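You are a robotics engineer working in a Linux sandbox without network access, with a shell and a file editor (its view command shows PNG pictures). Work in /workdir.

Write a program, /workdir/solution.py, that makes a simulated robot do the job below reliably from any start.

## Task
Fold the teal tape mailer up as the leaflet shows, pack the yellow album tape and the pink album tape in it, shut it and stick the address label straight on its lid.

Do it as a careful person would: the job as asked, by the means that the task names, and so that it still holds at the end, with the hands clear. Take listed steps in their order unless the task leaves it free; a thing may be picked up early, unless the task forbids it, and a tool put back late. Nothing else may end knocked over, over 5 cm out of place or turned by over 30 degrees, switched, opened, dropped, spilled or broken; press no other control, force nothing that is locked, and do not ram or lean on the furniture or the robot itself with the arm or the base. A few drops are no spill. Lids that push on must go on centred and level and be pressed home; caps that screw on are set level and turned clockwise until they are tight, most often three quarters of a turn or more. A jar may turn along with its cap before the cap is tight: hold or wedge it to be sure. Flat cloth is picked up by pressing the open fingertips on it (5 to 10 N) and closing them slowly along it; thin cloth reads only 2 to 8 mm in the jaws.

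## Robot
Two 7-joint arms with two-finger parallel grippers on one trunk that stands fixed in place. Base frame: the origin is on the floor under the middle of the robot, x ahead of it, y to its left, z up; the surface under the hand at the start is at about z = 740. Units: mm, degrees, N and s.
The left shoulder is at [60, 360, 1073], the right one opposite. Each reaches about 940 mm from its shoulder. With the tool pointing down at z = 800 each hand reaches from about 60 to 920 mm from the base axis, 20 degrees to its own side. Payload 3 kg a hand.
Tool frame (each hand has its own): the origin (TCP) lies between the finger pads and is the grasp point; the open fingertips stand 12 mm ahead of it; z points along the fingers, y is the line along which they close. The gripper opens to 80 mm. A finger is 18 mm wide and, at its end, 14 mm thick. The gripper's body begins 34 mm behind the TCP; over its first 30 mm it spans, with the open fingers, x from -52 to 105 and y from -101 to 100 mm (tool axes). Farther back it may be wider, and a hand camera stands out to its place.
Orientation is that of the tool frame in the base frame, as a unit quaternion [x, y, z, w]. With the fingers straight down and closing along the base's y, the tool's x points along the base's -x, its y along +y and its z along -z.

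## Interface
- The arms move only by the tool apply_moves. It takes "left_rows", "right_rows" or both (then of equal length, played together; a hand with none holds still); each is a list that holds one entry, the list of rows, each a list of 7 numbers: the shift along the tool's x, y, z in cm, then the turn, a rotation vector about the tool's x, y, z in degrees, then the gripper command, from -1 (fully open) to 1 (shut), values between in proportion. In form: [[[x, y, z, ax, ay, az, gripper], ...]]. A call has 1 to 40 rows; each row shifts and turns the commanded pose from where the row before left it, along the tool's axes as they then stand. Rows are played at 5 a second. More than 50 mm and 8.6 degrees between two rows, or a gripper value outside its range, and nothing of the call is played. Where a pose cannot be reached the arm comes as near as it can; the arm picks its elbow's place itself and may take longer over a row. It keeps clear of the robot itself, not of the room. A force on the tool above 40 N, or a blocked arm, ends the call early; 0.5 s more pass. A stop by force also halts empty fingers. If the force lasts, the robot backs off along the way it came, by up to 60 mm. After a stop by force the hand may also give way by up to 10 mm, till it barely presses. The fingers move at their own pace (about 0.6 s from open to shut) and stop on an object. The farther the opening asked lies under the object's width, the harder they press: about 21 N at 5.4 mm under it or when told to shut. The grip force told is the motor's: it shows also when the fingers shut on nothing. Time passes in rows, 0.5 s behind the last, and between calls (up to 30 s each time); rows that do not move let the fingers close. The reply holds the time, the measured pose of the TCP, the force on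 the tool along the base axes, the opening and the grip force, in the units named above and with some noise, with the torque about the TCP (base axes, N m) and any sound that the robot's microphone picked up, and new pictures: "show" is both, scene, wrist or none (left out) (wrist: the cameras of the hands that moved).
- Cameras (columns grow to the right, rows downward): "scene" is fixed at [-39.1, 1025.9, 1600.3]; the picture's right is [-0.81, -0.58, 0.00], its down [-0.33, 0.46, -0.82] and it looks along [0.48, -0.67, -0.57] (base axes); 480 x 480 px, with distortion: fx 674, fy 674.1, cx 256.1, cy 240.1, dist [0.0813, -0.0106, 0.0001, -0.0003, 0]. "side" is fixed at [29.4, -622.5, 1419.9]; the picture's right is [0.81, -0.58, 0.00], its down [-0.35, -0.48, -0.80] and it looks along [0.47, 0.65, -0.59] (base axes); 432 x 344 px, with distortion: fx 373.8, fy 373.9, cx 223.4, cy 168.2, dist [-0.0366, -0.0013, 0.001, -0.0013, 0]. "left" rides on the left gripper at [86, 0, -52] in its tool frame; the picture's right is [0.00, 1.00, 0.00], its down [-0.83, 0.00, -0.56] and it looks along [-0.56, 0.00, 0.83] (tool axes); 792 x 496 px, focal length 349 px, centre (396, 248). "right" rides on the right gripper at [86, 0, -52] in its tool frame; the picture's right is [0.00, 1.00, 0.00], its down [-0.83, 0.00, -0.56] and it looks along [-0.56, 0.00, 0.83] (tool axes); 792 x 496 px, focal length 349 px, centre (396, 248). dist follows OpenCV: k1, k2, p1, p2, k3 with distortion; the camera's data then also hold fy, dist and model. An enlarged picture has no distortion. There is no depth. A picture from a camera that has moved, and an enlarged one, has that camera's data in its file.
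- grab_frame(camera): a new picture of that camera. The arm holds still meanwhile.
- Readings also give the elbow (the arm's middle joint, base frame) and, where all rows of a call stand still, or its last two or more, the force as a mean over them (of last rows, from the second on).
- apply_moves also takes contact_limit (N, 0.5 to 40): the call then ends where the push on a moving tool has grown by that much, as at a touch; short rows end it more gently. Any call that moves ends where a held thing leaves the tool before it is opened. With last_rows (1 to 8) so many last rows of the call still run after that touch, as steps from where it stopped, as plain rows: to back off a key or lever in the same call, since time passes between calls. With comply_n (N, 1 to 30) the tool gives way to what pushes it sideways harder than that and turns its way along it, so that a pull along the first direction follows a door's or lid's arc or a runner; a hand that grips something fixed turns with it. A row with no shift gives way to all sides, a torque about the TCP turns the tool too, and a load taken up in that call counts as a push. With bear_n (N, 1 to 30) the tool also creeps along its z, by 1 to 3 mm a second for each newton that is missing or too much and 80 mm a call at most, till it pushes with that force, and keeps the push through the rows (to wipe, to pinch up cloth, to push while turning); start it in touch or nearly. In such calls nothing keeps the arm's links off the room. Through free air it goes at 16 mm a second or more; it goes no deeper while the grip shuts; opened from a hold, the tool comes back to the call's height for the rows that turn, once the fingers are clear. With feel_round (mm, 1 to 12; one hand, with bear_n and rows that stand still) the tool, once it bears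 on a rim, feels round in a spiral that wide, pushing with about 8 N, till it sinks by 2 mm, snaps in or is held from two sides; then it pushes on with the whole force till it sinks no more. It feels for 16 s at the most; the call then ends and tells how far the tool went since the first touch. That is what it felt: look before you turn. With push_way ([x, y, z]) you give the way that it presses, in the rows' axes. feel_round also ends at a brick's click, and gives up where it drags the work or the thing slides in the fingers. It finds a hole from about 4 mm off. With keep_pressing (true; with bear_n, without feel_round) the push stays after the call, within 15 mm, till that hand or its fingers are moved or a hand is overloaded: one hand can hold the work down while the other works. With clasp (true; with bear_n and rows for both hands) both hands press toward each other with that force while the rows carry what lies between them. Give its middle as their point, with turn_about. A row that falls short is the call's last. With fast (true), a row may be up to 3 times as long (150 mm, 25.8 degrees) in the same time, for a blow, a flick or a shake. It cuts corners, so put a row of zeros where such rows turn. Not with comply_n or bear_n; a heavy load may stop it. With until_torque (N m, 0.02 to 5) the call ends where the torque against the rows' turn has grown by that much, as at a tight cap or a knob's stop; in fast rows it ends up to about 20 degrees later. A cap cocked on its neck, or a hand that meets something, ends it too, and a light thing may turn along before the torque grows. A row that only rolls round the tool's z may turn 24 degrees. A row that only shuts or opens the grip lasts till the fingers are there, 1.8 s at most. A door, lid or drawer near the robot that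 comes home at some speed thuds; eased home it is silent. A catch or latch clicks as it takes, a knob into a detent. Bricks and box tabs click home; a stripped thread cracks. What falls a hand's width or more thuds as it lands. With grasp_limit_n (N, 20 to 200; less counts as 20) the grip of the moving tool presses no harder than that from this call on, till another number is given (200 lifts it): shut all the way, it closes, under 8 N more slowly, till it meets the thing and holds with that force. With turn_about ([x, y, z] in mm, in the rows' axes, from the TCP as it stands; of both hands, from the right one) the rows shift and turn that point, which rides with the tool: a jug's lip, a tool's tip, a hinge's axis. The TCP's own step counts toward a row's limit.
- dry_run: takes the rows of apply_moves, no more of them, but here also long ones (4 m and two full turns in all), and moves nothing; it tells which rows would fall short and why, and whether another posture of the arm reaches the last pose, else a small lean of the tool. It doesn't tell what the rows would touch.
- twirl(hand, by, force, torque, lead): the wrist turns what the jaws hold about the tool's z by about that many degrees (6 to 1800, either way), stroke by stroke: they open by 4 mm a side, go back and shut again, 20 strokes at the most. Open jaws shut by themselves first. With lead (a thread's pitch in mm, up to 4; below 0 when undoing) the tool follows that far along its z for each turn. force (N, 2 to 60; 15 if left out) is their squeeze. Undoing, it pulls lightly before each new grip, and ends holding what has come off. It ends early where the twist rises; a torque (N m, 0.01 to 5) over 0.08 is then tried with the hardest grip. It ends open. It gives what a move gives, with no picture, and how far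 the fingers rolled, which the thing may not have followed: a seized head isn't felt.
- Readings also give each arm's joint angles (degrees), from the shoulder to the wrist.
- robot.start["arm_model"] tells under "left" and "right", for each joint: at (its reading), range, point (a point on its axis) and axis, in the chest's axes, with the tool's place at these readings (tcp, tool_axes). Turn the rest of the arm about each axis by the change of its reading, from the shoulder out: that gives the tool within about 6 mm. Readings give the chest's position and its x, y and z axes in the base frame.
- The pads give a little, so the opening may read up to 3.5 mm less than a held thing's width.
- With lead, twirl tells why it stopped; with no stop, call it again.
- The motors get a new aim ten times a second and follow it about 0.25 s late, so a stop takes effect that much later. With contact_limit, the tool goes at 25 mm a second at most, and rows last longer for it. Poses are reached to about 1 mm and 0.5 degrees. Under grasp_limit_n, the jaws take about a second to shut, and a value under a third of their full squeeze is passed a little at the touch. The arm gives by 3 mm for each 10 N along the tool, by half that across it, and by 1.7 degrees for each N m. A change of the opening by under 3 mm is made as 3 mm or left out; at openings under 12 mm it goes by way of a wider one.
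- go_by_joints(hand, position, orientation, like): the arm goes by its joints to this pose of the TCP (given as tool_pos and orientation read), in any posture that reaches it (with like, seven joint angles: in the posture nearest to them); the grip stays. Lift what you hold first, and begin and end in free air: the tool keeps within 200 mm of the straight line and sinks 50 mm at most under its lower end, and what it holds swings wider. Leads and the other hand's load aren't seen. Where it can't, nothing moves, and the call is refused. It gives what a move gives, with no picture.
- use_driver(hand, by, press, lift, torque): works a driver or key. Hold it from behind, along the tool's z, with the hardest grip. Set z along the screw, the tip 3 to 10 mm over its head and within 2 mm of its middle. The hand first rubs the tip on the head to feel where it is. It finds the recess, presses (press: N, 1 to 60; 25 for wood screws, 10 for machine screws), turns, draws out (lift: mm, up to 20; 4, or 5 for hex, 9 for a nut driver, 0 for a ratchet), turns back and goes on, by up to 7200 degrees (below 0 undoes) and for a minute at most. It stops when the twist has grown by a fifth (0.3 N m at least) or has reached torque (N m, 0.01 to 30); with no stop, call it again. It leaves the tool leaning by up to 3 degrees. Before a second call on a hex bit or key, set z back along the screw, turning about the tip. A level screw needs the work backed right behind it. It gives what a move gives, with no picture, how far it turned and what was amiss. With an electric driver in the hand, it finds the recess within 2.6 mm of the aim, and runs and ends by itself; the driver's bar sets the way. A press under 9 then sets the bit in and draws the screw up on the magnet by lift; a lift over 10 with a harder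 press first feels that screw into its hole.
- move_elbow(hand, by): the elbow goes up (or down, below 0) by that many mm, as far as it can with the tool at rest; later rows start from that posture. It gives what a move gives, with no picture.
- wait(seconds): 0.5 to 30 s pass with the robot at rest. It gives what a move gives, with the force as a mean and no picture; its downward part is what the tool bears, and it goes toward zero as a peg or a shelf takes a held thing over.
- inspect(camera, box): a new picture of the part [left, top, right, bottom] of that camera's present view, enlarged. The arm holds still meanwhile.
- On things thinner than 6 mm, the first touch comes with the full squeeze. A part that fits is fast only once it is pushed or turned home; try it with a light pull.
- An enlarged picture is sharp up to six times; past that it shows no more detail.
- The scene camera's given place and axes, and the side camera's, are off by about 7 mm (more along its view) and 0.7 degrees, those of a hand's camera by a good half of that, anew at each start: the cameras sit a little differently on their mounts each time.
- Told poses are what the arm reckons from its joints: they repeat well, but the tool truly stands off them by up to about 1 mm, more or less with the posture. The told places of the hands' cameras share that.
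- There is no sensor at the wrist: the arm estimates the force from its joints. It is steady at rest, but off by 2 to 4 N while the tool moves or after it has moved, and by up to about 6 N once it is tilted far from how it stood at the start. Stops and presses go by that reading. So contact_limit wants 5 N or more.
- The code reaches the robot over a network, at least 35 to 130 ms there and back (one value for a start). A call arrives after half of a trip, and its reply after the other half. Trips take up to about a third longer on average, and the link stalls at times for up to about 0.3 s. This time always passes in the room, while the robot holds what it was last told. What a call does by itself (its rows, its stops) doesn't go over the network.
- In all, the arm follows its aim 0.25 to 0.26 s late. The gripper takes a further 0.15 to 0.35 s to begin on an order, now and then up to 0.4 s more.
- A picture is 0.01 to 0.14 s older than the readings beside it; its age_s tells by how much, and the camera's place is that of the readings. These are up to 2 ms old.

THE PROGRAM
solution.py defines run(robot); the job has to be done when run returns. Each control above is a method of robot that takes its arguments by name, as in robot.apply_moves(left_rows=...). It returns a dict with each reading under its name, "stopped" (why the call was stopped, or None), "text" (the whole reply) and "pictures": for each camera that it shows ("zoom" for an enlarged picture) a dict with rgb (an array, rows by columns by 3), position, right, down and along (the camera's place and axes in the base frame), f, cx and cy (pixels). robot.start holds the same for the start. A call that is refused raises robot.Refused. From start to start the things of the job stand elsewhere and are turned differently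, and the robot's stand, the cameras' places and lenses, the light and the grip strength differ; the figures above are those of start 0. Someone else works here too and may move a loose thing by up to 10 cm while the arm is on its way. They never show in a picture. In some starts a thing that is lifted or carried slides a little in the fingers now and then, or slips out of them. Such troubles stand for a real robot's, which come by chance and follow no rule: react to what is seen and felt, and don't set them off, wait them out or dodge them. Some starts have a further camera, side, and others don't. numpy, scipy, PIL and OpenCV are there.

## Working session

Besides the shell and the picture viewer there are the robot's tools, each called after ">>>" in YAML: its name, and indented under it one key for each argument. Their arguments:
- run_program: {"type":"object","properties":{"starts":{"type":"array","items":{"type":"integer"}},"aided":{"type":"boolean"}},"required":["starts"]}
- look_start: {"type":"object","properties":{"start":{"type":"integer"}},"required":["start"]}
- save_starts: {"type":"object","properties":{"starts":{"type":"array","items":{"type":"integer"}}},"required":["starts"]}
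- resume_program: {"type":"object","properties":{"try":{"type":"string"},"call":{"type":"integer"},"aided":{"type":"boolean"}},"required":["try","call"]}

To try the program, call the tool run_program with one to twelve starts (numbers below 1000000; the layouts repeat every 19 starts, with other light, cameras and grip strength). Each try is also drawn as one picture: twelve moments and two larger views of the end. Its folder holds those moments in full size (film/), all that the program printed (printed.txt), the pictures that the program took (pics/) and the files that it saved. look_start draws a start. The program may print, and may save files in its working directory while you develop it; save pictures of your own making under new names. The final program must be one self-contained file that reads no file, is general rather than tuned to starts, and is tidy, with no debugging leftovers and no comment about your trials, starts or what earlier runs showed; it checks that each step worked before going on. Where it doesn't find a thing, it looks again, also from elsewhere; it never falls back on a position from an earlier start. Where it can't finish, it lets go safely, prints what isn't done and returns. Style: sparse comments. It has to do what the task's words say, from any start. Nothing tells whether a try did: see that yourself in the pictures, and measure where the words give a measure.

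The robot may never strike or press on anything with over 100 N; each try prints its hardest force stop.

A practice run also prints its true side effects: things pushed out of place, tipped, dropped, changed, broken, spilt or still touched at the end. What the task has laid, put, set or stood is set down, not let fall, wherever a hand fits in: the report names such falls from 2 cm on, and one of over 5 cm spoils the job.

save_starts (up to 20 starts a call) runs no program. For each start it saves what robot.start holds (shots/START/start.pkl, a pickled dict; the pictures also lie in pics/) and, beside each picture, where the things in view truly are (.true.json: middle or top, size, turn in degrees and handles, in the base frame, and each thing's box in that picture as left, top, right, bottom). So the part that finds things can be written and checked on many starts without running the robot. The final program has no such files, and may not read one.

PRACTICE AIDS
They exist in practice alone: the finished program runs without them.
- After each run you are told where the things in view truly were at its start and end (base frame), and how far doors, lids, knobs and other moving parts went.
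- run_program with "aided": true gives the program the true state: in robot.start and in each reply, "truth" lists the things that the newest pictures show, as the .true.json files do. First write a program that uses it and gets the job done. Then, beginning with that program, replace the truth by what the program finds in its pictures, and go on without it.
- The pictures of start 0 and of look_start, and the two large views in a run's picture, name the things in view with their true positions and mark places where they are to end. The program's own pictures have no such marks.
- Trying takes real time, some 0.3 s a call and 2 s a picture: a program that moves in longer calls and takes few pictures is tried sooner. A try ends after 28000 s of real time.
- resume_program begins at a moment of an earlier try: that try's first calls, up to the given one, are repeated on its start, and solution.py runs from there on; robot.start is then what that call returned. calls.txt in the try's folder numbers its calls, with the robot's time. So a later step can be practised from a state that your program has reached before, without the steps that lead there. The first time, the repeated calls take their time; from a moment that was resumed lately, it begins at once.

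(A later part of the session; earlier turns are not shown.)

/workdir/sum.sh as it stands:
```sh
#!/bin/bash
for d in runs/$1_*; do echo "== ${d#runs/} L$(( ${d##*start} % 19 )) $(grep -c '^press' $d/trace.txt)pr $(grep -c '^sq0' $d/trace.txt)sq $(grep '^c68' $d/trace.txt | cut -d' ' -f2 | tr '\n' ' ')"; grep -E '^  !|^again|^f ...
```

View /workdir/v/two.png

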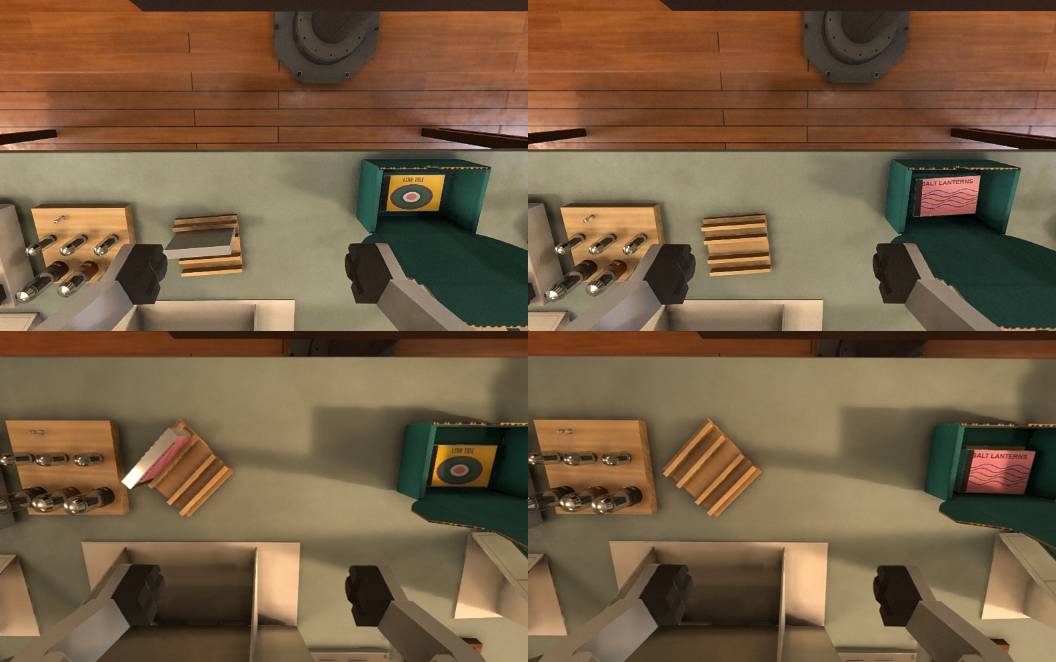

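>>> run_program:
  starts: [211]
  aided: true

```text
start 211: the program ran to its end; ended at 513 s after 220 calls; force stops 0; side effects: none; picture: runs/124_start211/film.png
truly, at the start (base frame, mm): teal tape mailer middle [467.0, -25.0, 741.0], turned -100.0 degrees; yellow album tape middle [525.0, -407.0, 783.0], turned 100.0 degrees; teal tape mailer inside top [471.0, -25.0, 743.0], turned -100.0 degrees; pink album tape middle [456.0, -419.0, 783.0], turned 100.0 degrees; address label middle [462.0, 330.0, 815.0], turned -60.0 degrees; tape holder middle [490.0, -413.0, 751.0], turned 100.0 degrees; teal tape mailer right inner wall middle [435.0, -208.0, 741.0], turned to 0.0 degrees (shut 90.0, open 0.0); mailer leaflet middle [711.0, 331.0, 873.0], turned -90.0 degrees; teal tape mailer left back ear middle [570.0, 69.0, 741.0], turned to 0.0 degrees (shut 90.0, open 0.0); teal tape mailer left inner wall middle [498.0, 159.0, 741.0], turned to 0.0 degrees (shut 90.0, open 0.0); power tube middle [535.0, -557.0, 794.0], turned -90.0 degrees; preamp tube middle [470.0, -557.0, 780.0], turned -90.0 degrees; teal tape mailer right wall top middle [441.0, -175.0, 741.0], turned to 0.0 degrees (shut 90.0, open 0.0); teal tape mailer left wall top middle [493.0, 126.0, 741.0], turned to 0.0 degrees (shut 90.0, open 0.0); teal tape mailer left outer wall middle [487.0, 93.0, 741.0], turned to -0.0 degrees (shut 90.0, open 0.0); teal tape mailer left lid wing middle [654.0, 44.0, 741.0], turned to 0.0 degrees (shut 90.0, open 0.0)
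truly, at the end (base frame, mm): teal tape mailer middle [439.0, -43.0, 741.0], turned -90.0 degrees; yellow album tape middle [443.0, -43.0, 751.0], turned 89.0 degrees; teal tape mailer inside top [443.0, -43.0, 743.0], turned -90.0 degrees; pink album tape middle [434.0, -42.0, 768.0], turned 88.0 degrees; address label middle [439.0, -62.0, 802.0], turned -90.0 degrees; teal tape mailer left wall top middle [439.0, 42.0, 803.0], turned to 81.8 degrees (shut 90.0, open 0.0); teal tape mailer right wall top middle [440.0, -129.0, 803.0], turned to 80.3 degrees (shut 90.0, open 0.0); teal tape mailer left outer wall middle [439.0, 45.0, 772.0], turned to 89.6 degrees (shut 90.0, open 0.0); teal tape mailer left front ear middle [407.0, 42.0, 771.0], turned to 89.5 degrees (shut 90.0, open 0.0); teal tape mailer right outer wall middle [440.0, -132.0, 772.0], turned to 89.6 degrees (shut 90.0, open 0.0); teal tape mailer right front ear middle [408.0, -129.0, 771.0], turned to 89.5 degrees (shut 90.0, open 0.0); teal tape mailer left lid wing middle [440.0, 31.0, 778.0], turned to 96.9 degrees (shut 90.0, open 0.0); teal tape mailer left inner wall middle [439.0, 38.0, 773.0], turned to 97.5 degrees (shut 90.0, open 0.0); teal tape mailer right lid wing middle [441.0, -118.0, 778.0], turned to 96.8 degrees (shut 90.0, open 0.0); teal tape mailer right inner wall middle [440.0, -125.0, 774.0], turned to 98.9 degrees (shut 90.0, open 0.0); teal tape mailer left back ear middle [470.0, 42.0, 770.0], turned to 89.5 degrees (shut 90.0, open 0.0)
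truly, parts that move: teal tape mailer right inner wall turns from 90 (shut) to 0 (open) degrees: 0 at the start, 0 to 120.9 on the way, 98.9 at the end; teal tape mailer left back ear turns from 90 (shut) to 0 (open) degrees: 0 at the start, 0 to 128.6 on the way, 89.5 at the end; teal tape mailer left inner wall turns from 90 (shut) to 0 (open) degrees: 0 at the start, 0 to 119.3 on the way, 97.5 at the end; teal tape mailer right wall top turns from 90 (shut) to 0 (open) degrees: 0 at the start, 0 to 80.5 on the way, 80.3 at the end; teal tape mailer left wall top turns from 90 (shut) to 0 (open) degrees: 0 at the start, 0 to 99.1 on the way, 81.8 at the end; teal tape mailer left outer wall turns from 90 (shut) to 0 (open) degrees: -0 at the start, -0.2 to 90.4 on the way, 89.6 at the end; teal tape mailer left lid wing turns from 90 (shut) to 0 (open) degrees: 0 at the start, -4.9 to 167.6 on the way, 96.9 at the end; teal tape mailer right outer wall turns from 90 (shut) to 0 (open) degrees: -0 at the start, -0.8 to 101.3 on the way, 89.6 at the end
end t512 box(-0,-1,1) y-0 t0 liw=98 llw=97 lwt=82 riw=99 rlw=97 rwt=80 ~A(-1,-20,62)y-90t2 ~P(-5,0,28)y88t0 ~Y(4,-1,11)y89t0
```

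```bash
cd /workdir; ./sum.sh 124 200; grep -n -B3 -A3 '^  !' runs/124_start211/trace.txt | grep -v 'changed by as much' | cut -c1-170 | tail -40
```

```text
== 124_start211 L2 6pr 3sq 1.0 
  ! 70 right hand short row 1 (row 1: the arm can't take that pose from this posture; short by 0.0 mm and 3.0 degrees)
47-sq #67 t175 R(1,-85,25.8) F(1,-1,2) w9.6 box(5,-1,3) y1 t2 tab(81.9,4.2)o90.4 bw=88 fw=92 lbe=80 riw=121 rwt=59
48-sq0 #68 t177 R(0,-85,24.6) F(-5,-1,0) w8.9 box(3,0,2) y2 t0 tab(81.8,4.1)o90.4 BW=88.3 bw=88 fw=91 lbe=72 riw=120 rwt=60
49-sq8 #69 t178 R(1,-85,25.8) F(-3,-5,5) w10.0 box(4,0,3) y2 t1 tab(81.9,3.3)o90.4 bw=88 lbe=72 riw=112 rwt=68
50:  ! 70 right hand short row 1 (row 1: the arm can't take that pose from this posture; short by 0.0 mm and 3.0 degrees)
51-press #71 t184 R(-0,-87,20.0) F(2,13,21) w15.5 box(2,-3,2) y1 t0 tab(76.1,3.6)o89.6 bw=82 lbe=72 riw=105 rwt=69
52-press #72 t185 R(-0,-87,19.8) F(-3,7,28) w15.2 box(2,-3,2) y1 t0 tab(76.0,3.4)o89.5 bw=82 lbe=72 riw=104 rwt=71
53-press #73 t187 R(-0,-87,19.8) F(-1,9,32) w15.2 box(2,-3,2) y1 t0 tab(75.9,3.4)o89.5 bw=82 lbe=72 riw=103 rwt=71
```

```bash
cd /workdir; python3 fin.py; cmp solution.py runs/123_start211/solution.py && echo "solution.py identical to the one tried in run 123"; sed -n 44,66p runs/124_start211/trace.txt | cut -c1-165; echo; python3 - <<'E'
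def load(f):
    L=[l.split() for l in open(f)]; t=[float(l[1]) for l in L]
    return [(int(l[0]),round(b-a,1),l[3][:5]) for l,a,b in zip(L,[0]+t,t)]
for f in ('runs/123_start211/calls.txt','runs/124_start211/calls.txt'):
    print(f); print(' '.join(f'{n}:{d}{"" if k=="apply" else k[0]}' for n,d,k in load(f)[62:112]))
E
```

```text
unused in teal {'b'}
unused in wood {'b'}
1199 lines; longest 145
solution.py identical to the one tried in run 123
r90 #65 t166 R(-7,-123,109.7) F(0,-1,0) w35.5 box(3,-3,4) y0 t2 fw=92 lbe=78 rbe=89 rfe=90 riw=3 row=88 rwt=3
hooked #66 t172 R(0,-77,26.0) F(-0,3,2) w36.3 box(4,-2,4) y1 t2 tab(52.0,11.1)o89.9 BW=88.4 bw=88 fw=91 lbe=80 riw=83 row=90 rwt=68
[ck hookedright #66]
sq #67 t175 R(1,-85,25.8) F(1,-1,2) w9.6 box(5,-1,3) y1 t2 tab(81.9,4.2)o90.4 bw=88 fw=92 lbe=80 riw=121 rwt=59
sq0 #68 t177 R(0,-85,24.6) F(-5,-1,0) w8.9 box(3,0,2) y2 t0 tab(81.8,4.1)o90.4 BW=88.3 bw=88 fw=91 lbe=72 riw=120 rwt=60
sq8 #69 t178 R(1,-85,25.8) F(-3,-5,5) w10.0 box(4,0,3) y2 t1 tab(81.9,3.3)o90.4 bw=88 lbe=72 riw=112 rwt=68
  ! 70 right hand short row 1 (row 1: the arm can't take that pose from this posture; short by 0.0 mm and 3.0 degrees)
press #71 t184 R(-0,-87,20.0) F(2,13,21) w15.5 box(2,-3,2) y1 t0 tab(76.1,3.6)o89.6 bw=82 lbe=72 riw=105 rwt=69
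press #72 t185 R(-0,-87,19.8) F(-3,7,28) w15.2 box(2,-3,2) y1 t0 tab(76.0,3.4)o89.5 bw=82 lbe=72 riw=104 rwt=71
press #73 t187 R(-0,-87,19.8) F(-1,9,32) w15.2 box(2,-3,2) y1 t0 tab(75.9,3.4)o89.5 bw=82 lbe=72 riw=103 rwt=71
sq #75 t193 R(0,-84,21.5) F(1,-4,-1) w9.2 box(2,0,3) y1 t1 tab(81.9,4.2)o90.4 bw=82 lbe=72 riw=121 rwt=59
sq0 #76 t194 R(0,-85,22.6) F(1,-5,-1) w8.9 box(2,-1,3) y1 t1 tab(81.9,4.0)o90.4 BW=81.5 bw=82 lbe=72 riw=119 rwt=61
sq8 #77 t196 R(1,-85,23.3) F(2,-9,2) w10.0 box(3,1,3) y1 t1 tab(81.9,3.5)o90.4 bw=82 lbe=72 riw=114 rwt=66
press #79 t201 R(-1,-90,19.6) F(-5,0,22) w13.7 box(1,-3,2) y0 t0 tab(81.4,2.9)o90.3 bw=82 lbe=72 riw=108 rwt=72
press #80 t203 R(-1,-90,18.8) F(-2,1,26) w13.7 box(1,-3,2) y0 t0 tab(81.6,2.0)o90.3 bw=83 lbe=72 riw=100 rwt=80 heard: click, click
[ck first #81]
take #82 t210 R(-58,-54,39.9) F(3,-0,-0) w3.0 box(0,-4,3) y0 t1 lbe=72 riw=99 rwt=80
handed #83 t215 R(-59,-54,38.8) F(-1,-1,-1) w3.0 box(-1,-3,4) y0 t2 bw=88 lbe=72 riw=99 rwt=80
fe #84 t219 L(-30,64,39.1) F(3,1,1) w0.0 box(-1,-3,4) y0 t2 bw=88 lbe=72 lfe=148 riw=99 rwt=80
fef #86 t224 L(1,111,90.2) F(1,-0,1) w0.0 box(-1,-3,4) y0 t2 lbe=72 lfe=84 riw=99 rwt=80
tilt #87 t226 L(-57,172,98.4) F(2,-0,1) w0.0 R(-10,-54,105.2) F(0,1,-2) w3.0 box(17,-3,42) y0 t34 bw=88 lfe=84 riw=99 rwt=80
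l100 #88 t230 L(38,95,122.1) F(1,4,1) w0.0 box(15,-3,39) y-1 t38 fw=85 lbe=90 lfe=90 liw=6 low=90 lwt=8 riw=99 rwt=80
flat #91 t237 L(-20,195,160.2) F(3,-0,-1) w0.0 R(-58,-54,39.6) F(1,2,2) w3.0 box(0,-4,2) y0 t0 bw=87 fw=88 riw=99 rwt=80

runs/123_start211/calls.txt
63:3.0 64:6.6 65:3.6 66:5.6 67:3.2 68:1.3 69:1.6 70:2.8 71:2.4 72:1.6 73:1.6 74:2.6 75:5.5 76:4.8 77:3.6 78:3.6w 79:1.4 80:2.0 81:4.2 82:2.5w 83:1.8 84:2.2 85:0.8 86:3.6 87:5.6 88:1.3 89:3.0 90:1.3 91:1.6 92:3.2 93:2.4 94:2.4 95:1.2 96:1.6 97:1.0g 98:1.5 99:4.6 100:1.6 101:1.2g 102:0.1g 103:0.1g 104:0.1g 105:0.3g 106:0.1g 107:5.1 108:0.1g 109:2.1 110:1.6 111:2.1 112:1.8
runs/124_start211/calls.txt
63:3.0 64:6.8 65:3.6 66:5.6 67:3.2 68:1.4 69:1.6 70:2.6 71:3.0 72:1.6 73:1.6 74:2.7 75:3.1 76:1.4 77:1.6 78:2.8 79:2.4 80:1.6 81:2.3 82:5.6 83:4.8 84:3.6 85:3.6w 86:1.3 87:2.0 88:4.2 89:2.6w 90:1.8 91:2.3 92:0.7 93:3.6 94:5.6 95:3.2 96:1.4 97:1.6 98:3.6 99:2.4 100:2.4 101:1.2 102:1.5 103:1.0g 104:1.6 105:4.2 106:1.6 107:1.2g 108:0.0g 109:0.1g 110:0.1g 111:0.3g 112:0.1g
```

>>> run_program:
  starts: [212,213,214,215,216,217,218]
  aided: false

```text
start 212: the program ran to its end; ended at 503 s after 213 calls; force stops 0; side effects: none; picture: runs/125_start212/film.png
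truly, at the start (base frame, mm): teal tape mailer middle [420.0, -22.0, 741.0], turned -91.0 degrees; yellow album tape middle [397.0, -316.0, 783.0], turned -99.0 degrees; teal tape mailer inside top [424.0, -22.0, 743.0], turned -91.0 degrees; pink album tape middle [466.0, -327.0, 783.0], turned -99.0 degrees; address label middle [374.0, 387.0, 815.0], turned -125.0 degrees; mailer leaflet middle [650.0, 381.0, 873.0], turned -89.0 degrees; teal tape mailer left lid wing middle [595.0, 74.0, 741.0], turned to 0.0 degrees (shut 90.0, open 0.0); red pole magnet middle [815.0, 182.0, 759.0], turned 90.0 degrees; blue pole magnet middle [815.0, 155.0, 759.0], turned 90.0 degrees; blue pole magnet middle [815.0, 209.0, 759.0], turned 90.0 degrees; blue pole magnet middle [815.0, 128.0, 759.0], turned 90.0 degrees; red pole magnet middle [815.0, 101.0, 759.0], turned 90.0 degrees; teal tape mailer left back ear middle [508.0, 86.0, 741.0], turned to 0.0 degrees (shut 90.0, open 0.0); tape holder middle [431.0, -321.0, 751.0], turned -99.0 degrees; magnet block middle [835.0, 155.0, 748.0], turned 90.0 degrees; blue pole magnet middle [855.0, 182.0, 759.0], turned 90.0 degrees
truly, at the end (base frame, mm): teal tape mailer middle [420.0, 3.0, 741.0], turned -90.0 degrees; yellow album tape middle [416.0, 4.0, 751.0], turned -90.0 degrees; teal tape mailer inside top [424.0, 3.0, 743.0], turned -90.0 degrees; pink album tape middle [439.0, 3.0, 768.0], turned -90.0 degrees; address label middle [419.0, -17.0, 802.0], turned -90.0 degrees; teal tape mailer left wall top middle [420.0, 88.0, 803.0], turned to 83.3 degrees (shut 90.0, open 0.0); teal tape mailer right wall top middle [420.0, -82.0, 803.0], turned to 87.5 degrees (shut 90.0, open 0.0); label feeder middle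 [405.0, 366.0, 777.0], turned -125.0 degrees; teal tape mailer left outer wall middle [420.0, 91.0, 772.0], turned to 89.6 degrees (shut 90.0, open 0.0); teal tape mailer right outer wall middle [420.0, -86.0, 772.0], turned to 89.6 degrees (shut 90.0, open 0.0); teal tape mailer left lid wing middle [420.0, 76.0, 778.0], turned to 99.2 degrees (shut 90.0, open 0.0); teal tape mailer right lid wing middle [421.0, -71.0, 778.0], turned to 98.3 degrees (shut 90.0, open 0.0); teal tape mailer left inner wall middle [420.0, 84.0, 773.0], turned to 96.0 degrees (shut 90.0, open 0.0); teal tape mailer left front ear middle [388.0, 88.0, 771.0], turned to 89.5 degrees (shut 90.0, open 0.0); teal tape mailer right front ear middle [388.0, -82.0, 771.0], turned to 89.5 degrees (shut 90.0, open 0.0); teal tape mailer right inner wall middle [420.0, -78.0, 773.0], turned to 91.8 degrees (shut 90.0, open 0.0)
truly, parts that move: teal tape mailer left lid wing turns from 90 (shut) to 0 (open) degrees: 0 at the start, -3.3 to 169.7 on the way, 99.2 at the end; teal tape mailer left back ear turns from 90 (shut) to 0 (open) degrees: 0 at the start, 0 to 128.5 on the way, 89.5 at the end; teal tape mailer right inner wall turns from 90 (shut) to 0 (open) degrees: 0 at the start, 0 to 120.5 on the way, 91.8 at the end; teal tape mailer right wall top turns from 90 (shut) to 0 (open) degrees: 0 at the start, 0 to 88 on the way, 87.5 at the end; teal tape mailer left inner wall turns from 90 (shut) to 0 (open) degrees: 0 at the start, 0 to 118.8 on the way, 96 at the end; teal tape mailer right outer wall turns from 90 (shut) to 0 (open) degrees: -0 at the start, -0.7 to 100.4 on the way, 89.6 at the end; teal tape mailer left wall top turns from 90 (shut) to 0 (open) degrees: 0 at the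 start, 0 to 99 on the way, 83.3 at the end; teal tape mailer right front ear turns from 90 (shut) to 0 (open) degrees: -0 at the start, -0 to 142.9 on the way, 89.5 at the end
The mailer is folded, packed, shut and labelled.

start 213: the program ran to its end; ended at 506 s after 213 calls; force stops 0; side effects: none; picture: runs/125_start213/film.png
truly, at the start (base frame, mm): teal tape mailer middle [496.0, -76.0, 741.0], turned -85.0 degrees; yellow album tape middle [464.0, -345.0, 783.0], turned 172.0 degrees; teal tape mailer inside top [500.0, -75.0, 743.0], turned -85.0 degrees; pink album tape middle [454.0, -415.0, 783.0], turned 172.0 degrees; address label middle [415.0, 279.0, 815.0], turned -87.0 degrees; tape holder middle [459.0, -380.0, 751.0], turned 172.0 degrees; power tube middle [535.0, -557.0, 794.0], turned -90.0 degrees; preamp tube middle [470.0, -557.0, 780.0], turned -90.0 degrees; teal tape mailer left front ear middle [401.0, 27.0, 741.0], turned to -0.0 degrees (shut 90.0, open 0.0); teal tape mailer left outer wall middle [486.0, 43.0, 741.0], turned to -0.0 degrees (shut 90.0, open 0.0); preamp tube middle [470.0, -615.0, 780.0], turned -90.0 degrees; teal tape mailer left wall top middle [483.0, 77.0, 741.0], turned to 0.0 degrees (shut 90.0, open 0.0); rectifier tube middle [535.0, -615.0, 788.0], turned -90.0 degrees; teal tape mailer left inner wall middle [480.0, 110.0, 741.0], turned to 0.0 degrees (shut 90.0, open 0.0); teal tape mailer right inner wall middle [511.0, -261.0, 741.0], turned to 0.0 degrees (shut 90.0, open 0.0); teal tape mailer front wall middle [409.0, -83.0, 741.0], turned to 0.0 degrees (shut 90.0, open 0.0)
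truly, at the end (base frame, mm): teal tape mailer middle [438.0, -43.0, 741.0], turned -90.0 degrees; yellow album tape middle [439.0, -43.0, 751.0], turned -89.0 degrees; teal tape mailer inside top [442.0, -43.0, 743.0], turned -90.0 degrees; pink album tape middle [457.0, -44.0, 768.0], turned -90.0 degrees; address label middle [440.0, -60.0, 802.0], turned -89.0 degrees; teal tape mailer left wall top middle [437.0, 42.0, 803.0], turned to 82.8 degrees (shut 90.0, open 0.0); teal tape mailer right wall top middle [439.0, -128.0, 803.0], turned to 81.4 degrees (shut 90.0, open 0.0); label feeder middle [453.0, 281.0, 777.0], turned -87.0 degrees; teal tape mailer left outer wall middle [437.0, 46.0, 772.0], turned to 89.6 degrees (shut 90.0, open 0.0); teal tape mailer left front ear middle [405.0, 42.0, 771.0], turned to 89.5 degrees (shut 90.0, open 0.0); teal tape mailer left lid wing middle [438.0, 31.0, 778.0], turned to 98.6 degrees (shut 90.0, open 0.0); teal tape mailer left inner wall middle [437.0, 38.0, 773.0], turned to 96.4 degrees (shut 90.0, open 0.0); teal tape mailer right outer wall middle [439.0, -131.0, 772.0], turned to 89.6 degrees (shut 90.0, open 0.0); teal tape mailer right front ear middle [407.0, -128.0, 771.0], turned to 89.5 degrees (shut 90.0, open 0.0); teal tape mailer right lid wing middle [439.0, -117.0, 778.0], turned to 97.4 degrees (shut 90.0, open 0.0); teal tape mailer right inner wall middle [439.0, -124.0, 774.0], turned to 97.9 degrees (shut 90.0, open 0.0)
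truly, parts that move: teal tape mailer left front ear turns from 90 (shut) to 0 (open) degrees: -0 at the start, -1.4 to 152.8 on the way, 89.5 at the end; teal tape mailer left outer wall turns from 90 (shut) to 0 (open) degrees: -0 at the start, -0.1 to 90.4 on the way, 89.6 at the end; teal tape mailer left wall top turns from 90 (shut) to 0 (open) degrees: 0 at the start, 0 to 99 on the way, 82.8 at the end; teal tape mailer left inner wall turns from 90 (shut) to 0 (open) degrees: 0 at the start, 0 to 119.2 on the way, 96.4 at the end; teal tape mailer right inner wall turns from 90 (shut) to 0 (open) degrees: 0 at the start, 0 to 120.7 on the way, 97.9 at the end; teal tape mailer front wall turns from 90 (shut) to 0 (open) degrees: 0 at the start, -31.3 to 92.4 on the way, 89.3 at the end; teal tape mailer right front ear turns from 90 (shut) to 0 (open) degrees: -0 at the start, -0 to 142.5 on the way, 89.5 at the end; teal tape mailer right wall top turns from 90 (shut) to 0 (open) degrees: 0 at the start, 0 to 81.6 on the way, 81.4 at the end
The mailer is folded, packed, shut and labelled.

start 214: the program ran to its end; ended at 525 s after 217 calls; force stops 0; side effects: none; picture: runs/125_start214/film.png
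truly, at the start (base frame, mm): teal tape mailer middle [368.0, 63.0, 741.0], turned -91.0 degrees; yellow album tape middle [434.0, -268.0, 783.0], turned 147.0 degrees; teal tape mailer inside top [372.0, 63.0, 743.0], turned -91.0 degrees; pink album tape middle [395.0, -326.0, 783.0], turned 147.0 degrees; address label middle [355.0, 348.0, 815.0], turned -74.0 degrees; pickup leaflet middle [676.0, -320.0, 873.0], turned 90.0 degrees; mailer leaflet middle [633.0, 435.0, 873.0], turned -90.0 degrees; teal tape mailer left lid wing middle [544.0, 158.0, 741.0], turned to 0.0 degrees (shut 90.0, open 0.0); power tube middle [485.0, -457.0, 794.0], turned -90.0 degrees; teal tape mailer left back ear middle [457.0, 171.0, 741.0], turned to 0.0 degrees (shut 90.0, open 0.0); label feeder middle [392.0, 358.0, 777.0], turned -74.0 degrees; teal tape mailer tuck flap middle [622.0, 57.0, 741.0], turned to -0.0 degrees (shut 90.0, open 0.0); tape holder middle [415.0, -297.0, 751.0], turned 147.0 degrees; teal tape mailer lid middle [541.0, 59.0, 741.0], turned to -0.0 degrees (shut 90.0, open 0.0); rectifier tube middle [485.0, -515.0, 788.0], turned -90.0 degrees; preamp tube middle [420.0, -457.0, 780.0], turned -90.0 degrees
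truly, at the end (base frame, mm): teal tape mailer middle [420.0, 24.0, 741.0], turned -90.0 degrees; yellow album tape middle [430.0, 23.0, 751.0], turned 90.0 degrees; teal tape mailer inside top [424.0, 24.0, 743.0], turned -90.0 degrees; pink album tape middle [434.0, 23.0, 768.0], turned 90.0 degrees; address label middle [420.0, 6.0, 802.0], turned -90.0 degrees; teal tape mailer right wall top middle [420.0, -61.0, 803.0], turned to 85.0 degrees (shut 90.0, open 0.0); label feeder middle [391.0, 358.0, 777.0], turned -74.0 degrees; teal tape mailer left wall top middle [421.0, 109.0, 803.0], turned to 83.8 degrees (shut 90.0, open 0.0); teal tape mailer right outer wall middle [420.0, -65.0, 772.0], turned to 89.6 degrees (shut 90.0, open 0.0); teal tape mailer right lid wing middle [421.0, -51.0, 778.0], turned to 96.1 degrees (shut 90.0, open 0.0); teal tape mailer right inner wall middle [420.0, -58.0, 773.0], turned to 94.3 degrees (shut 90.0, open 0.0); teal tape mailer right front ear middle [388.0, -61.0, 771.0], turned to 89.5 degrees (shut 90.0, open 0.0); teal tape mailer right back ear middle [451.0, -61.0, 770.0], turned to 89.5 degrees (shut 90.0, open 0.0); teal tape mailer lid middle [421.0, 24.0, 800.0], turned to 91.5 degrees (shut 90.0, open 0.0); tape holder middle [415.0, -297.0, 751.0], turned 147.0 degrees; teal tape mailer left outer wall middle [421.0, 112.0, 772.0], turned to 89.6 degrees (shut 90.0, open 0.0)
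truly, parts that move: teal tape mailer left lid wing turns from 90 (shut) to 0 (open) degrees: 0 at the start, -4.1 to 168.8 on the way, 97.9 at the end; teal tape mailer left back ear turns from 90 (shut) to 0 (open) degrees: 0 at the start, 0 to 132.5 on the way, 89.5 at the end; teal tape mailer tuck flap turns from 90 (shut) to 0 (open) degrees: -0 at the start, -1.4 to 107.8 on the way, 88.1 at the end; teal tape mailer lid turns from 90 (shut) to 0 (open) degrees: -0 at the start, -5 to 91.5 on the way, 91.5 at the end; teal tape mailer left inner wall turns from 90 (shut) to 0 (open) degrees: 0 at the start, 0 to 119.2 on the way, 95.5 at the end; teal tape mailer left wall top turns from 90 (shut) to 0 (open) degrees: 0 at the start, 0 to 99.1 on the way, 83.8 at the end; teal tape mailer left outer wall turns from 90 (shut) to 0 (open) degrees: -0 at the start, -0 to 90.4 on the way, 89.6 at the end; teal tape mailer right inner wall turns from 90 (shut) to 0 (open) degrees: 0 at the start, 0 to 120.6 on the way, 94.3 at the end
The mailer is folded, packed, shut and labelled.

start 215: the program ran to its end; ended at 514 s after 213 calls; force stops 0; side effects: none; picture: runs/125_start215/film.png
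truly, at the start (base frame, mm): teal tape mailer middle [533.0, 39.0, 741.0], turned -119.0 degrees; yellow album tape middle [592.0, -276.0, 783.0], turned 160.0 degrees; teal tape mailer inside top [536.0, 37.0, 743.0], turned -119.0 degrees; pink album tape middle [568.0, -341.0, 783.0], turned 160.0 degrees; address label middle [482.0, 345.0, 815.0], turned -93.0 degrees; label feeder middle [520.0, 343.0, 777.0], turned -93.0 degrees; mailer leaflet middle [789.0, 365.0, 873.0], turned -90.0 degrees; teal tape mailer left inner wall middle [624.0, 201.0, 741.0], turned to 0.0 degrees (shut 90.0, open 0.0); teal tape mailer left wall top middle [607.0, 172.0, 741.0], turned to 0.0 degrees (shut 90.0, open 0.0); teal tape mailer left outer wall middle [591.0, 142.0, 741.0], turned to -0.0 degrees (shut 90.0, open 0.0); teal tape mailer left front ear middle [512.0, 176.0, 741.0], turned to -0.0 degrees (shut 90.0, open 0.0); teal tape mailer left back ear middle [661.0, 93.0, 741.0], turned to 0.0 degrees (shut 90.0, open 0.0); tape holder middle [580.0, -308.0, 751.0], turned 160.0 degrees; teal tape mailer right back ear middle [554.0, -99.0, 741.0], turned to 0.0 degrees (shut 90.0, open 0.0); teal tape mailer right lid wing middle [635.0, -133.0, 741.0], turned to 0.0 degrees (shut 90.0, open 0.0); teal tape mailer right inner wall middle [442.0, -124.0, 741.0], turned to 0.0 degrees (shut 90.0, open 0.0)
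truly, at the end (base frame, mm): teal tape mailer middle [439.0, 3.0, 741.0], turned -90.0 degrees; yellow album tape middle [447.0, 3.0, 751.0], turned 92.0 degrees; teal tape mailer inside top [443.0, 3.0, 743.0], turned -90.0 degrees; pink album tape middle [453.0, 2.0, 768.0], turned 91.0 degrees; address label middle [439.0, -16.0, 802.0], turned -90.0 degrees; teal tape mailer left wall top middle [439.0, 89.0, 803.0], turned to 81.8 degrees (shut 90.0, open 0.0); teal tape mailer right wall top middle [438.0, -82.0, 803.0], turned to 84.4 degrees (shut 90.0, open 0.0); teal tape mailer left outer wall middle [439.0, 92.0, 772.0], turned to 89.6 degrees (shut 90.0, open 0.0); teal tape mailer left front ear middle [407.0, 89.0, 771.0], turned to 89.5 degrees (shut 90.0, open 0.0); teal tape mailer right outer wall middle [438.0, -85.0, 772.0], turned to 89.6 degrees (shut 90.0, open 0.0); label feeder middle [520.0, 343.0, 777.0], turned -93.0 degrees; teal tape mailer right front ear middle [407.0, -82.0, 771.0], turned to 89.5 degrees (shut 90.0, open 0.0); teal tape mailer left lid wing middle [440.0, 77.0, 778.0], turned to 98.6 degrees (shut 90.0, open 0.0); teal tape mailer left inner wall middle [439.0, 85.0, 773.0], turned to 97.5 degrees (shut 90.0, open 0.0); teal tape mailer right lid wing middle [439.0, -71.0, 778.0], turned to 97.2 degrees (shut 90.0, open 0.0); teal tape mailer right inner wall middle [438.0, -78.0, 773.0], turned to 94.9 degrees (shut 90.0, open 0.0)
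truly, parts that move: teal tape mailer left inner wall turns from 90 (shut) to 0 (open) degrees: 0 at the start, 0 to 118.4 on the way, 97.5 at the end; teal tape mailer left wall top turns from 90 (shut) to 0 (open) degrees: 0 at the start, 0 to 99.2 on the way, 81.8 at the end; teal tape mailer left outer wall turns from 90 (shut) to 0 (open) degrees: -0 at the start, -0 to 90.4 on the way, 89.6 at the end; teal tape mailer left front ear turns from 90 (shut) to 0 (open) degrees: -0 at the start, -0 to 152.1 on the way, 89.5 at the end; teal tape mailer left back ear turns from 90 (shut) to 0 (open) degrees: 0 at the start, -0.1 to 131.6 on the way, 89.5 at the end; teal tape mailer right back ear turns from 90 (shut) to 0 (open) degrees: 0 at the start, -0.1 to 129.9 on the way, 89.5 at the end; teal tape mailer right lid wing turns from 90 (shut) to 0 (open) degrees: 0 at the start, 0 to 172 on the way, 97.2 at the end; teal tape mailer right inner wall turns from 90 (shut) to 0 (open) degrees: 0 at the start, 0 to 120.1 on the way, 94.9 at the end
The mailer is folded, packed, shut and labelled.

start 216: the program ran to its end; ended at 508 s after 224 calls; force stops 2, the hardest at 45 N; side effects: none; picture: runs/125_start216/film.png
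truly, at the start (base frame, mm): teal tape mailer middle [540.0, -81.0, 741.0], turned -89.0 degrees; yellow album tape middle [592.0, -388.0, 783.0], turned 167.0 degrees; teal tape mailer inside top [544.0, -81.0, 743.0], turned -89.0 degrees; pink album tape middle [576.0, -456.0, 783.0], turned 167.0 degrees; address label middle [498.0, 280.0, 815.0], turned -104.0 degrees; teal tape mailer left front ear middle [452.0, 27.0, 741.0], turned to -0.0 degrees (shut 90.0, open 0.0); teal tape mailer left wall top middle [537.0, 72.0, 741.0], turned to 0.0 degrees (shut 90.0, open 0.0); teal tape mailer left outer wall middle [537.0, 38.0, 741.0], turned to -0.0 degrees (shut 90.0, open 0.0); teal tape mailer left inner wall middle [536.0, 105.0, 741.0], turned to 0.0 degrees (shut 90.0, open 0.0); teal tape mailer left back ear middle [623.0, 31.0, 741.0], turned to 0.0 degrees (shut 90.0, open 0.0); teal tape mailer front wall middle [453.0, -83.0, 741.0], turned to 0.0 degrees (shut 90.0, open 0.0); label feeder middle [535.0, 271.0, 777.0], turned -104.0 degrees; teal tape mailer back wall middle [627.0, -79.0, 741.0], turned to -0.0 degrees (shut 90.0, open 0.0); teal tape mailer left lid wing middle [711.0, 23.0, 741.0], turned to 0.0 degrees (shut 90.0, open 0.0); teal tape mailer right inner wall middle [544.0, -267.0, 741.0], turned to 0.0 degrees (shut 90.0, open 0.0); teal tape mailer right front ear middle [457.0, -193.0, 741.0], turned to -0.0 degrees (shut 90.0, open 0.0)
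truly, at the end (base frame, mm): teal tape mailer middle [450.0, -43.0, 741.0], turned -91.0 degrees; yellow album tape middle [431.0, -43.0, 751.0], turned -91.0 degrees; teal tape mailer inside top [454.0, -43.0, 743.0], turned -91.0 degrees; pink album tape middle [470.0, -43.0, 768.0], turned -91.0 degrees; address label middle [452.0, -61.0, 810.0], turned -91.0 degrees; teal tape mailer left wall top middle [452.0, 43.0, 803.0], turned to 80.3 degrees (shut 90.0, open 0.0); teal tape mailer left lid wing middle [449.0, 32.0, 787.0], turned to 97.1 degrees (shut 90.0, open 0.0); teal tape mailer left front ear middle [420.0, 43.0, 771.0], turned to 89.5 degrees (shut 90.0, open 0.0); teal tape mailer left outer wall middle [452.0, 46.0, 772.0], turned to 89.6 degrees (shut 90.0, open 0.0); teal tape mailer left inner wall middle [452.0, 39.0, 774.0], turned to 98.9 degrees (shut 90.0, open 0.0); teal tape mailer lid middle [451.0, -43.0, 809.0], turned to 82.7 degrees (shut 90.0, open 0.0); teal tape mailer left back ear middle [483.0, 42.0, 770.0], turned to 89.5 degrees (shut 90.0, open 0.0); teal tape mailer tuck flap middle [396.0, -41.0, 788.0], turned to 96.1 degrees (shut 90.0, open 0.0); teal tape mailer right wall top middle [448.0, -128.0, 803.0], turned to 86.9 degrees (shut 90.0, open 0.0); teal tape mailer front wall middle [393.0, -41.0, 772.0], turned to 89.6 degrees (shut 90.0, open 0.0); label feeder middle [535.0, 271.0, 777.0], turned -104.0 degrees
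truly, parts that move: teal tape mailer left front ear turns from 90 (shut) to 0 (open) degrees: -0 at the start, -0 to 140.8 on the way, 89.5 at the end; teal tape mailer left wall top turns from 90 (shut) to 0 (open) degrees: 0 at the start, 0 to 80.7 on the way, 80.3 at the end; teal tape mailer left outer wall turns from 90 (shut) to 0 (open) degrees: -0 at the start, -0.7 to 99.8 on the way, 89.6 at the end; teal tape mailer left inner wall turns from 90 (shut) to 0 (open) degrees: 0 at the start, 0 to 120.6 on the way, 98.9 at the end; teal tape mailer left back ear turns from 90 (shut) to 0 (open) degrees: 0 at the start, -0.1 to 131.9 on the way, 89.5 at the end; teal tape mailer front wall turns from 90 (shut) to 0 (open) degrees: 0 at the start, -31.6 to 92.4 on the way, 89.6 at the end; teal tape mailer back wall turns from 90 (shut) to 0 (open) degrees: -0 at the start, -0 to 136.1 on the way, 90.8 at the end; teal tape mailer left lid wing turns from 90 (shut) to 0 (open) degrees: 0 at the start, -1.4 to 166.9 on the way, 97.1 at the end
The mailer is folded, packed, shut and labelled.

start 217: the program ran to its end; ended at 489 s after 213 calls; force stops 0; side effects: none; picture: runs/125_start217/film.png
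truly, at the start (base frame, mm): teal tape mailer middle [416.0, -14.0, 741.0], turned -74.0 degrees; yellow album tape middle [494.0, -341.0, 783.0], turned 144.0 degrees; teal tape mailer inside top [420.0, -12.0, 743.0], turned -74.0 degrees; pink album tape middle [452.0, -398.0, 783.0], turned 144.0 degrees; address label middle [394.0, 393.0, 815.0], turned -93.0 degrees; power tube middle [535.0, -507.0, 794.0], turned -90.0 degrees; pickup leaflet middle [726.0, -370.0, 873.0], turned 90.0 degrees; preamp tube middle [470.0, -507.0, 780.0], turned -90.0 degrees; rectifier tube middle [535.0, -565.0, 788.0], turned -90.0 degrees; tape holder middle [473.0, -369.0, 751.0], turned 144.0 degrees; preamp tube middle [470.0, -565.0, 780.0], turned -90.0 degrees; power tube middle [535.0, -623.0, 794.0], turned -90.0 degrees; tube block middle [490.0, -565.0, 750.0], turned -90.0 degrees; teal tape mailer left lid wing middle [555.0, 129.0, 741.0], turned to 0.0 degrees (shut 90.0, open 0.0); teal tape mailer left back ear middle [468.0, 115.0, 741.0], turned to 0.0 degrees (shut 90.0, open 0.0); preamp tube middle [470.0, -623.0, 780.0], turned -90.0 degrees
truly, at the end (base frame, mm): teal tape mailer middle [437.0, 6.0, 741.0], turned -90.0 degrees; yellow album tape middle [454.0, 4.0, 768.0], turned 90.0 degrees; teal tape mailer inside top [441.0, 6.0, 743.0], turned -90.0 degrees; pink album tape middle [427.0, 5.0, 751.0], turned 91.0 degrees; address label middle [438.0, -11.0, 802.0], turned -90.0 degrees; teal tape mailer right wall top middle [437.0, -80.0, 803.0], turned to 80.6 degrees (shut 90.0, open 0.0); teal tape mailer left wall top middle [437.0, 91.0, 803.0], turned to 83.9 degrees (shut 90.0, open 0.0); label feeder middle [432.0, 391.0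, 777.0], turned -93.0 degrees; teal tape mailer right outer wall middle [437.0, -83.0, 772.0], turned to 89.6 degrees (shut 90.0, open 0.0); teal tape mailer right front ear middle [406.0, -80.0, 771.0], turned to 89.5 degrees (shut 90.0, open 0.0); teal tape mailer left outer wall middle [437.0, 94.0, 772.0], turned to 89.6 degrees (shut 90.0, open 0.0); teal tape mailer left front ear middle [406.0, 91.0, 771.0], turned to 89.5 degrees (shut 90.0, open 0.0); teal tape mailer right lid wing middle [438.0, -69.0, 778.0], turned to 96.8 degrees (shut 90.0, open 0.0); teal tape mailer right inner wall middle [437.0, -76.0, 774.0], turned to 98.6 degrees (shut 90.0, open 0.0); teal tape mailer left lid wing middle [438.0, 80.0, 778.0], turned to 96.3 degrees (shut 90.0, open 0.0); teal tape mailer left inner wall middle [437.0, 87.0, 773.0], turned to 95.4 degrees (shut 90.0, open 0.0)
truly, parts that move: teal tape mailer left lid wing turns from 90 (shut) to 0 (open) degrees: 0 at the start, -4.3 to 166.2 on the way, 96.3 at the end; teal tape mailer left back ear turns from 90 (shut) to 0 (open) degrees: 0 at the start, -0.1 to 119.8 on the way, 89.5 at the end; teal tape mailer lid turns from 90 (shut) to 0 (open) degrees: -0 at the start, -7.7 to 91.5 on the way, 91.5 at the end; teal tape mailer back wall turns from 90 (shut) to 0 (open) degrees: -0 at the start, -0 to 135.9 on the way, 90.9 at the end; teal tape mailer left inner wall turns from 90 (shut) to 0 (open) degrees: 0 at the start, 0 to 111.7 on the way, 95.4 at the end; teal tape mailer right inner wall turns from 90 (shut) to 0 (open) degrees: 0 at the start, 0 to 120 on the way, 98.6 at the end; teal tape mailer right wall top turns from 90 (shut) to 0 (open) degrees: 0 at the start, 0 to 80.8 on the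 way, 80.6 at the end; teal tape mailer right front ear turns from 90 (shut) to 0 (open) degrees: -0 at the start, -0 to 145.2 on the way, 89.5 at the end
The mailer is folded, packed, shut and labelled.

start 218: the program ran to its end; ended at 520 s after 216 calls; force stops 0; side effects: none; picture: runs/125_start218/film.png
truly, at the start (base frame, mm): teal tape mailer middle [352.0, -17.0, 741.0], turned -101.0 degrees; yellow album tape middle [461.0, -409.0, 783.0], turned 2.0 degrees; teal tape mailer inside top [355.0, -18.0, 743.0], turned -101.0 degrees; pink album tape middle [458.0, -339.0, 783.0], turned 2.0 degrees; address label middle [395.0, 273.0, 815.0], turned -90.0 degrees; teal tape mailer left back ear middle [457.0, 74.0, 741.0], turned to 0.0 degrees (shut 90.0, open 0.0); teal tape mailer left lid wing middle [541.0, 46.0, 741.0], turned to 0.0 degrees (shut 90.0, open 0.0); teal tape mailer back wall middle [437.0, -34.0, 741.0], turned to -0.0 degrees (shut 90.0, open 0.0); teal tape mailer lid middle [521.0, -51.0, 741.0], turned to -0.0 degrees (shut 90.0, open 0.0); teal tape mailer left outer wall middle [375.0, 99.0, 741.0], turned to -0.0 degrees (shut 90.0, open 0.0); teal tape mailer left wall top middle [382.0, 133.0, 741.0], turned to 0.0 degrees (shut 90.0, open 0.0); teal tape mailer left inner wall middle [388.0, 165.0, 741.0], turned to 0.0 degrees (shut 90.0, open 0.0); teal tape mailer tuck flap middle [601.0, -67.0, 741.0], turned to -0.0 degrees (shut 90.0, open 0.0); label feeder middle [433.0, 273.0, 777.0], turned -90.0 degrees; teal tape mailer left front ear middle [289.0, 107.0, 741.0], turned to -0.0 degrees (shut 90.0, open 0.0); tape holder middle [460.0, -374.0, 751.0], turned 2.0 degrees
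truly, at the end (base frame, mm): teal tape mailer middle [418.0, -43.0, 741.0], turned -90.0 degrees; yellow album tape middle [416.0, -45.0, 751.0], turned 90.0 degrees; teal tape mailer inside top [422.0, -43.0, 743.0], turned -90.0 degrees; pink album tape middle [436.0, -44.0, 768.0], turned 90.0 degrees; address label middle [419.0, -62.0, 802.0], turned -90.0 degrees; teal tape mailer left wall top middle [418.0, 42.0, 803.0], turned to 84.4 degrees (shut 90.0, open 0.0); label feeder middle [433.0, 273.0, 777.0], turned -90.0 degrees; teal tape mailer right wall top middle [418.0, -129.0, 803.0], turned to 86.1 degrees (shut 90.0, open 0.0); teal tape mailer left outer wall middle [418.0, 45.0, 772.0], turned to 89.6 degrees (shut 90.0, open 0.0); teal tape mailer right outer wall middle [418.0, -132.0, 772.0], turned to 89.6 degrees (shut 90.0, open 0.0); teal tape mailer left lid wing middle [419.0, 31.0, 778.0], turned to 96.8 degrees (shut 90.0, open 0.0); teal tape mailer right lid wing middle [419.0, -118.0, 778.0], turned to 95.9 degrees (shut 90.0, open 0.0); teal tape mailer left inner wall middle [418.0, 38.0, 773.0], turned to 94.9 degrees (shut 90.0, open 0.0); teal tape mailer left front ear middle [386.0, 42.0, 771.0], turned to 89.5 degrees (shut 90.0, open 0.0); teal tape mailer right front ear middle [386.0, -129.0, 771.0], turned to 89.5 degrees (shut 90.0, open 0.0); teal tape mailer right inner wall middle [418.0, -125.0, 773.0], turned to 93.2 degrees (shut 90.0, open 0.0)
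truly, parts that move: teal tape mailer left back ear turns from 90 (shut) to 0 (open) degrees: 0 at the start, 0 to 128.3 on the way, 89.5 at the end; teal tape mailer left lid wing turns from 90 (shut) to 0 (open) degrees: 0 at the start, -3.5 to 167.2 on the way, 96.8 at the end; teal tape mailer back wall turns from 90 (shut) to 0 (open) degrees: -0 at the start, -0 to 136.3 on the way, 90.9 at the end; teal tape mailer lid turns from 90 (shut) to 0 (open) degrees: -0 at the start, -5.4 to 91.5 on the way, 91.5 at the end; teal tape mailer left outer wall turns from 90 (shut) to 0 (open) degrees: -0 at the start, -0 to 90.4 on the way, 89.6 at the end; teal tape mailer left wall top turns from 90 (shut) to 0 (open) degrees: 0 at the start, 0 to 99 on the way, 84.4 at the end; teal tape mailer left inner wall turns from 90 (shut) to 0 (open) degrees: 0 at the start, 0 to 111 on the way, 94.9 at the end; teal tape mailer tuck flap turns from 90 (shut) to 0 (open) degrees: -0 at the start, -1.4 to 110.6 on the way, 88.1 at the end
The mailer is folded, packed, shut and labelled.
```

```bash
cd /workdir; python3 - <<'E'
import glob,cv2,numpy as np,os
d='runs/125_start216'
R=sorted(glob.glob(d+'/pics/*_right.png')); n=[int(os.path.basename(f).split('_')[0]) for f in R]; print(n)
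k=[i for i in range(len(n)-1) if n[i+1]-n[i]>35][-1]
def crop(f,r=110):
    im=cv2.imread(f); b,g,rr=cv2.split(im.astype(float)); m=((g-rr)/(g+rr+20)>0.25).astype(np.uint8)
    m=cv2.morphologyEx(m,cv2.MORPH_CLOSE,np.ones((25,25)))
    n,l,st,c=cv2.connectedComponentsWithStats(m); k=1+st[1:,4].argmax(); x,y=st[k,0]+st[k,2]//2,st[k,1]+min(st[k,3]//2,70)
    im=cv2.copyMakeBorder(im,200,200,200,200,0); t=cv2.resize(im[y+200-r:y+200+r,x+200-r:x+200+r],(330,330),interpolation=cv2.INTER_CUBIC)
    cv2.putText(t,os.path.basename(f)[:3],(4,16),0,0.55,(255,255,255),2); return t
cv2.imwrite('v/two.png',np.hstack([crop(R[i]) for i in (k-6,k,k+1,len(R)-1)]))
def load(f):
    L=[l.split() for l in open(f)]; t=[float(l[1]) for l in L]
    return [(int(l[0]),round(b-a,1),l[3][:5]) for l,a,b in zip(L,[0]+t,t)]
for f in (d+'/calls.txt','runs/125_start213/calls.txt'):
    print(f); print(' '.join(f'{n}:{d}{"" if k=="apply" else k[0]}' for n,d,k in load(f)[136:200]))
E
```

```text
[0, 7, 13, 17, 23, 26, 52, 129, 131, 133, 135, 143, 150, 151, 153, 155, 157, 165, 171, 173, 217, 219, 221, 237, 252, 254, 257, 263]
runs/125_start216/calls.txt
137:0.8g 138:0.1g 139:0.2g 140:0.0g 141:2.5 142:4.0 143:5.8 144:4.8 145:5.3 146:2.5 147:2.5 148:3.6w 149:4.5 150:1.2 151:3.4 152:3.5 153:0.9 154:4.6 155:4.8 156:5.3 157:2.4 158:2.8 159:3.6w 160:4.0 161:0.9 162:4.4 163:6.9 164:3.6 165:2.6w 166:1.6 167:0.8 168:5.0 169:2.6 170:2.9 171:1.6 172:4.6w 173:2.6 174:2.4 175:2.5g 176:1.7g 177:0.1g 178:0.2g 179:0.2g 180:0.1g 181:0.1g 182:0.1g 183:0.3d 184:0.0d 185:3.9 186:0.1g 187:2.0 188:3.0 189:1.8 190:2.7 191:1.2 192:3.4g 193:0.8 194:0.8g 195:1.7 196:5.0 197:0.1g 198:4.6 199:2.8 200:3.4
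runs/125_start213/calls.txt
137:3.0 138:0.8g 139:0.1g 140:0.2g 141:0.1g 142:2.4 143:4.2 144:6.0 145:4.8 146:5.4 147:2.4 148:2.5 149:3.6w 150:4.3 151:1.6 152:3.4 153:3.0 154:0.8 155:4.4 156:4.8 157:5.0 158:2.3 159:2.6 160:3.6w 161:4.3 162:0.8 163:4.2 164:6.7 165:3.7 166:2.6w 167:1.6 168:0.8 169:5.1 170:2.6 171:2.6 172:4.6w 173:2.6 174:2.4 175:1.8g 176:1.7g 177:0.1g 178:0.1g 179:0.3g 180:0.1g 181:0.1g 182:0.2g 183:0.2d 184:3.0 185:0.1d 186:3.8 187:0.1g 188:2.1 189:3.0 190:1.8 191:2.6 192:1.2 193:2.8g 194:3.0 195:0.8g 196:1.6 197:5.1 198:0.0g 199:4.7 200:2.8
```

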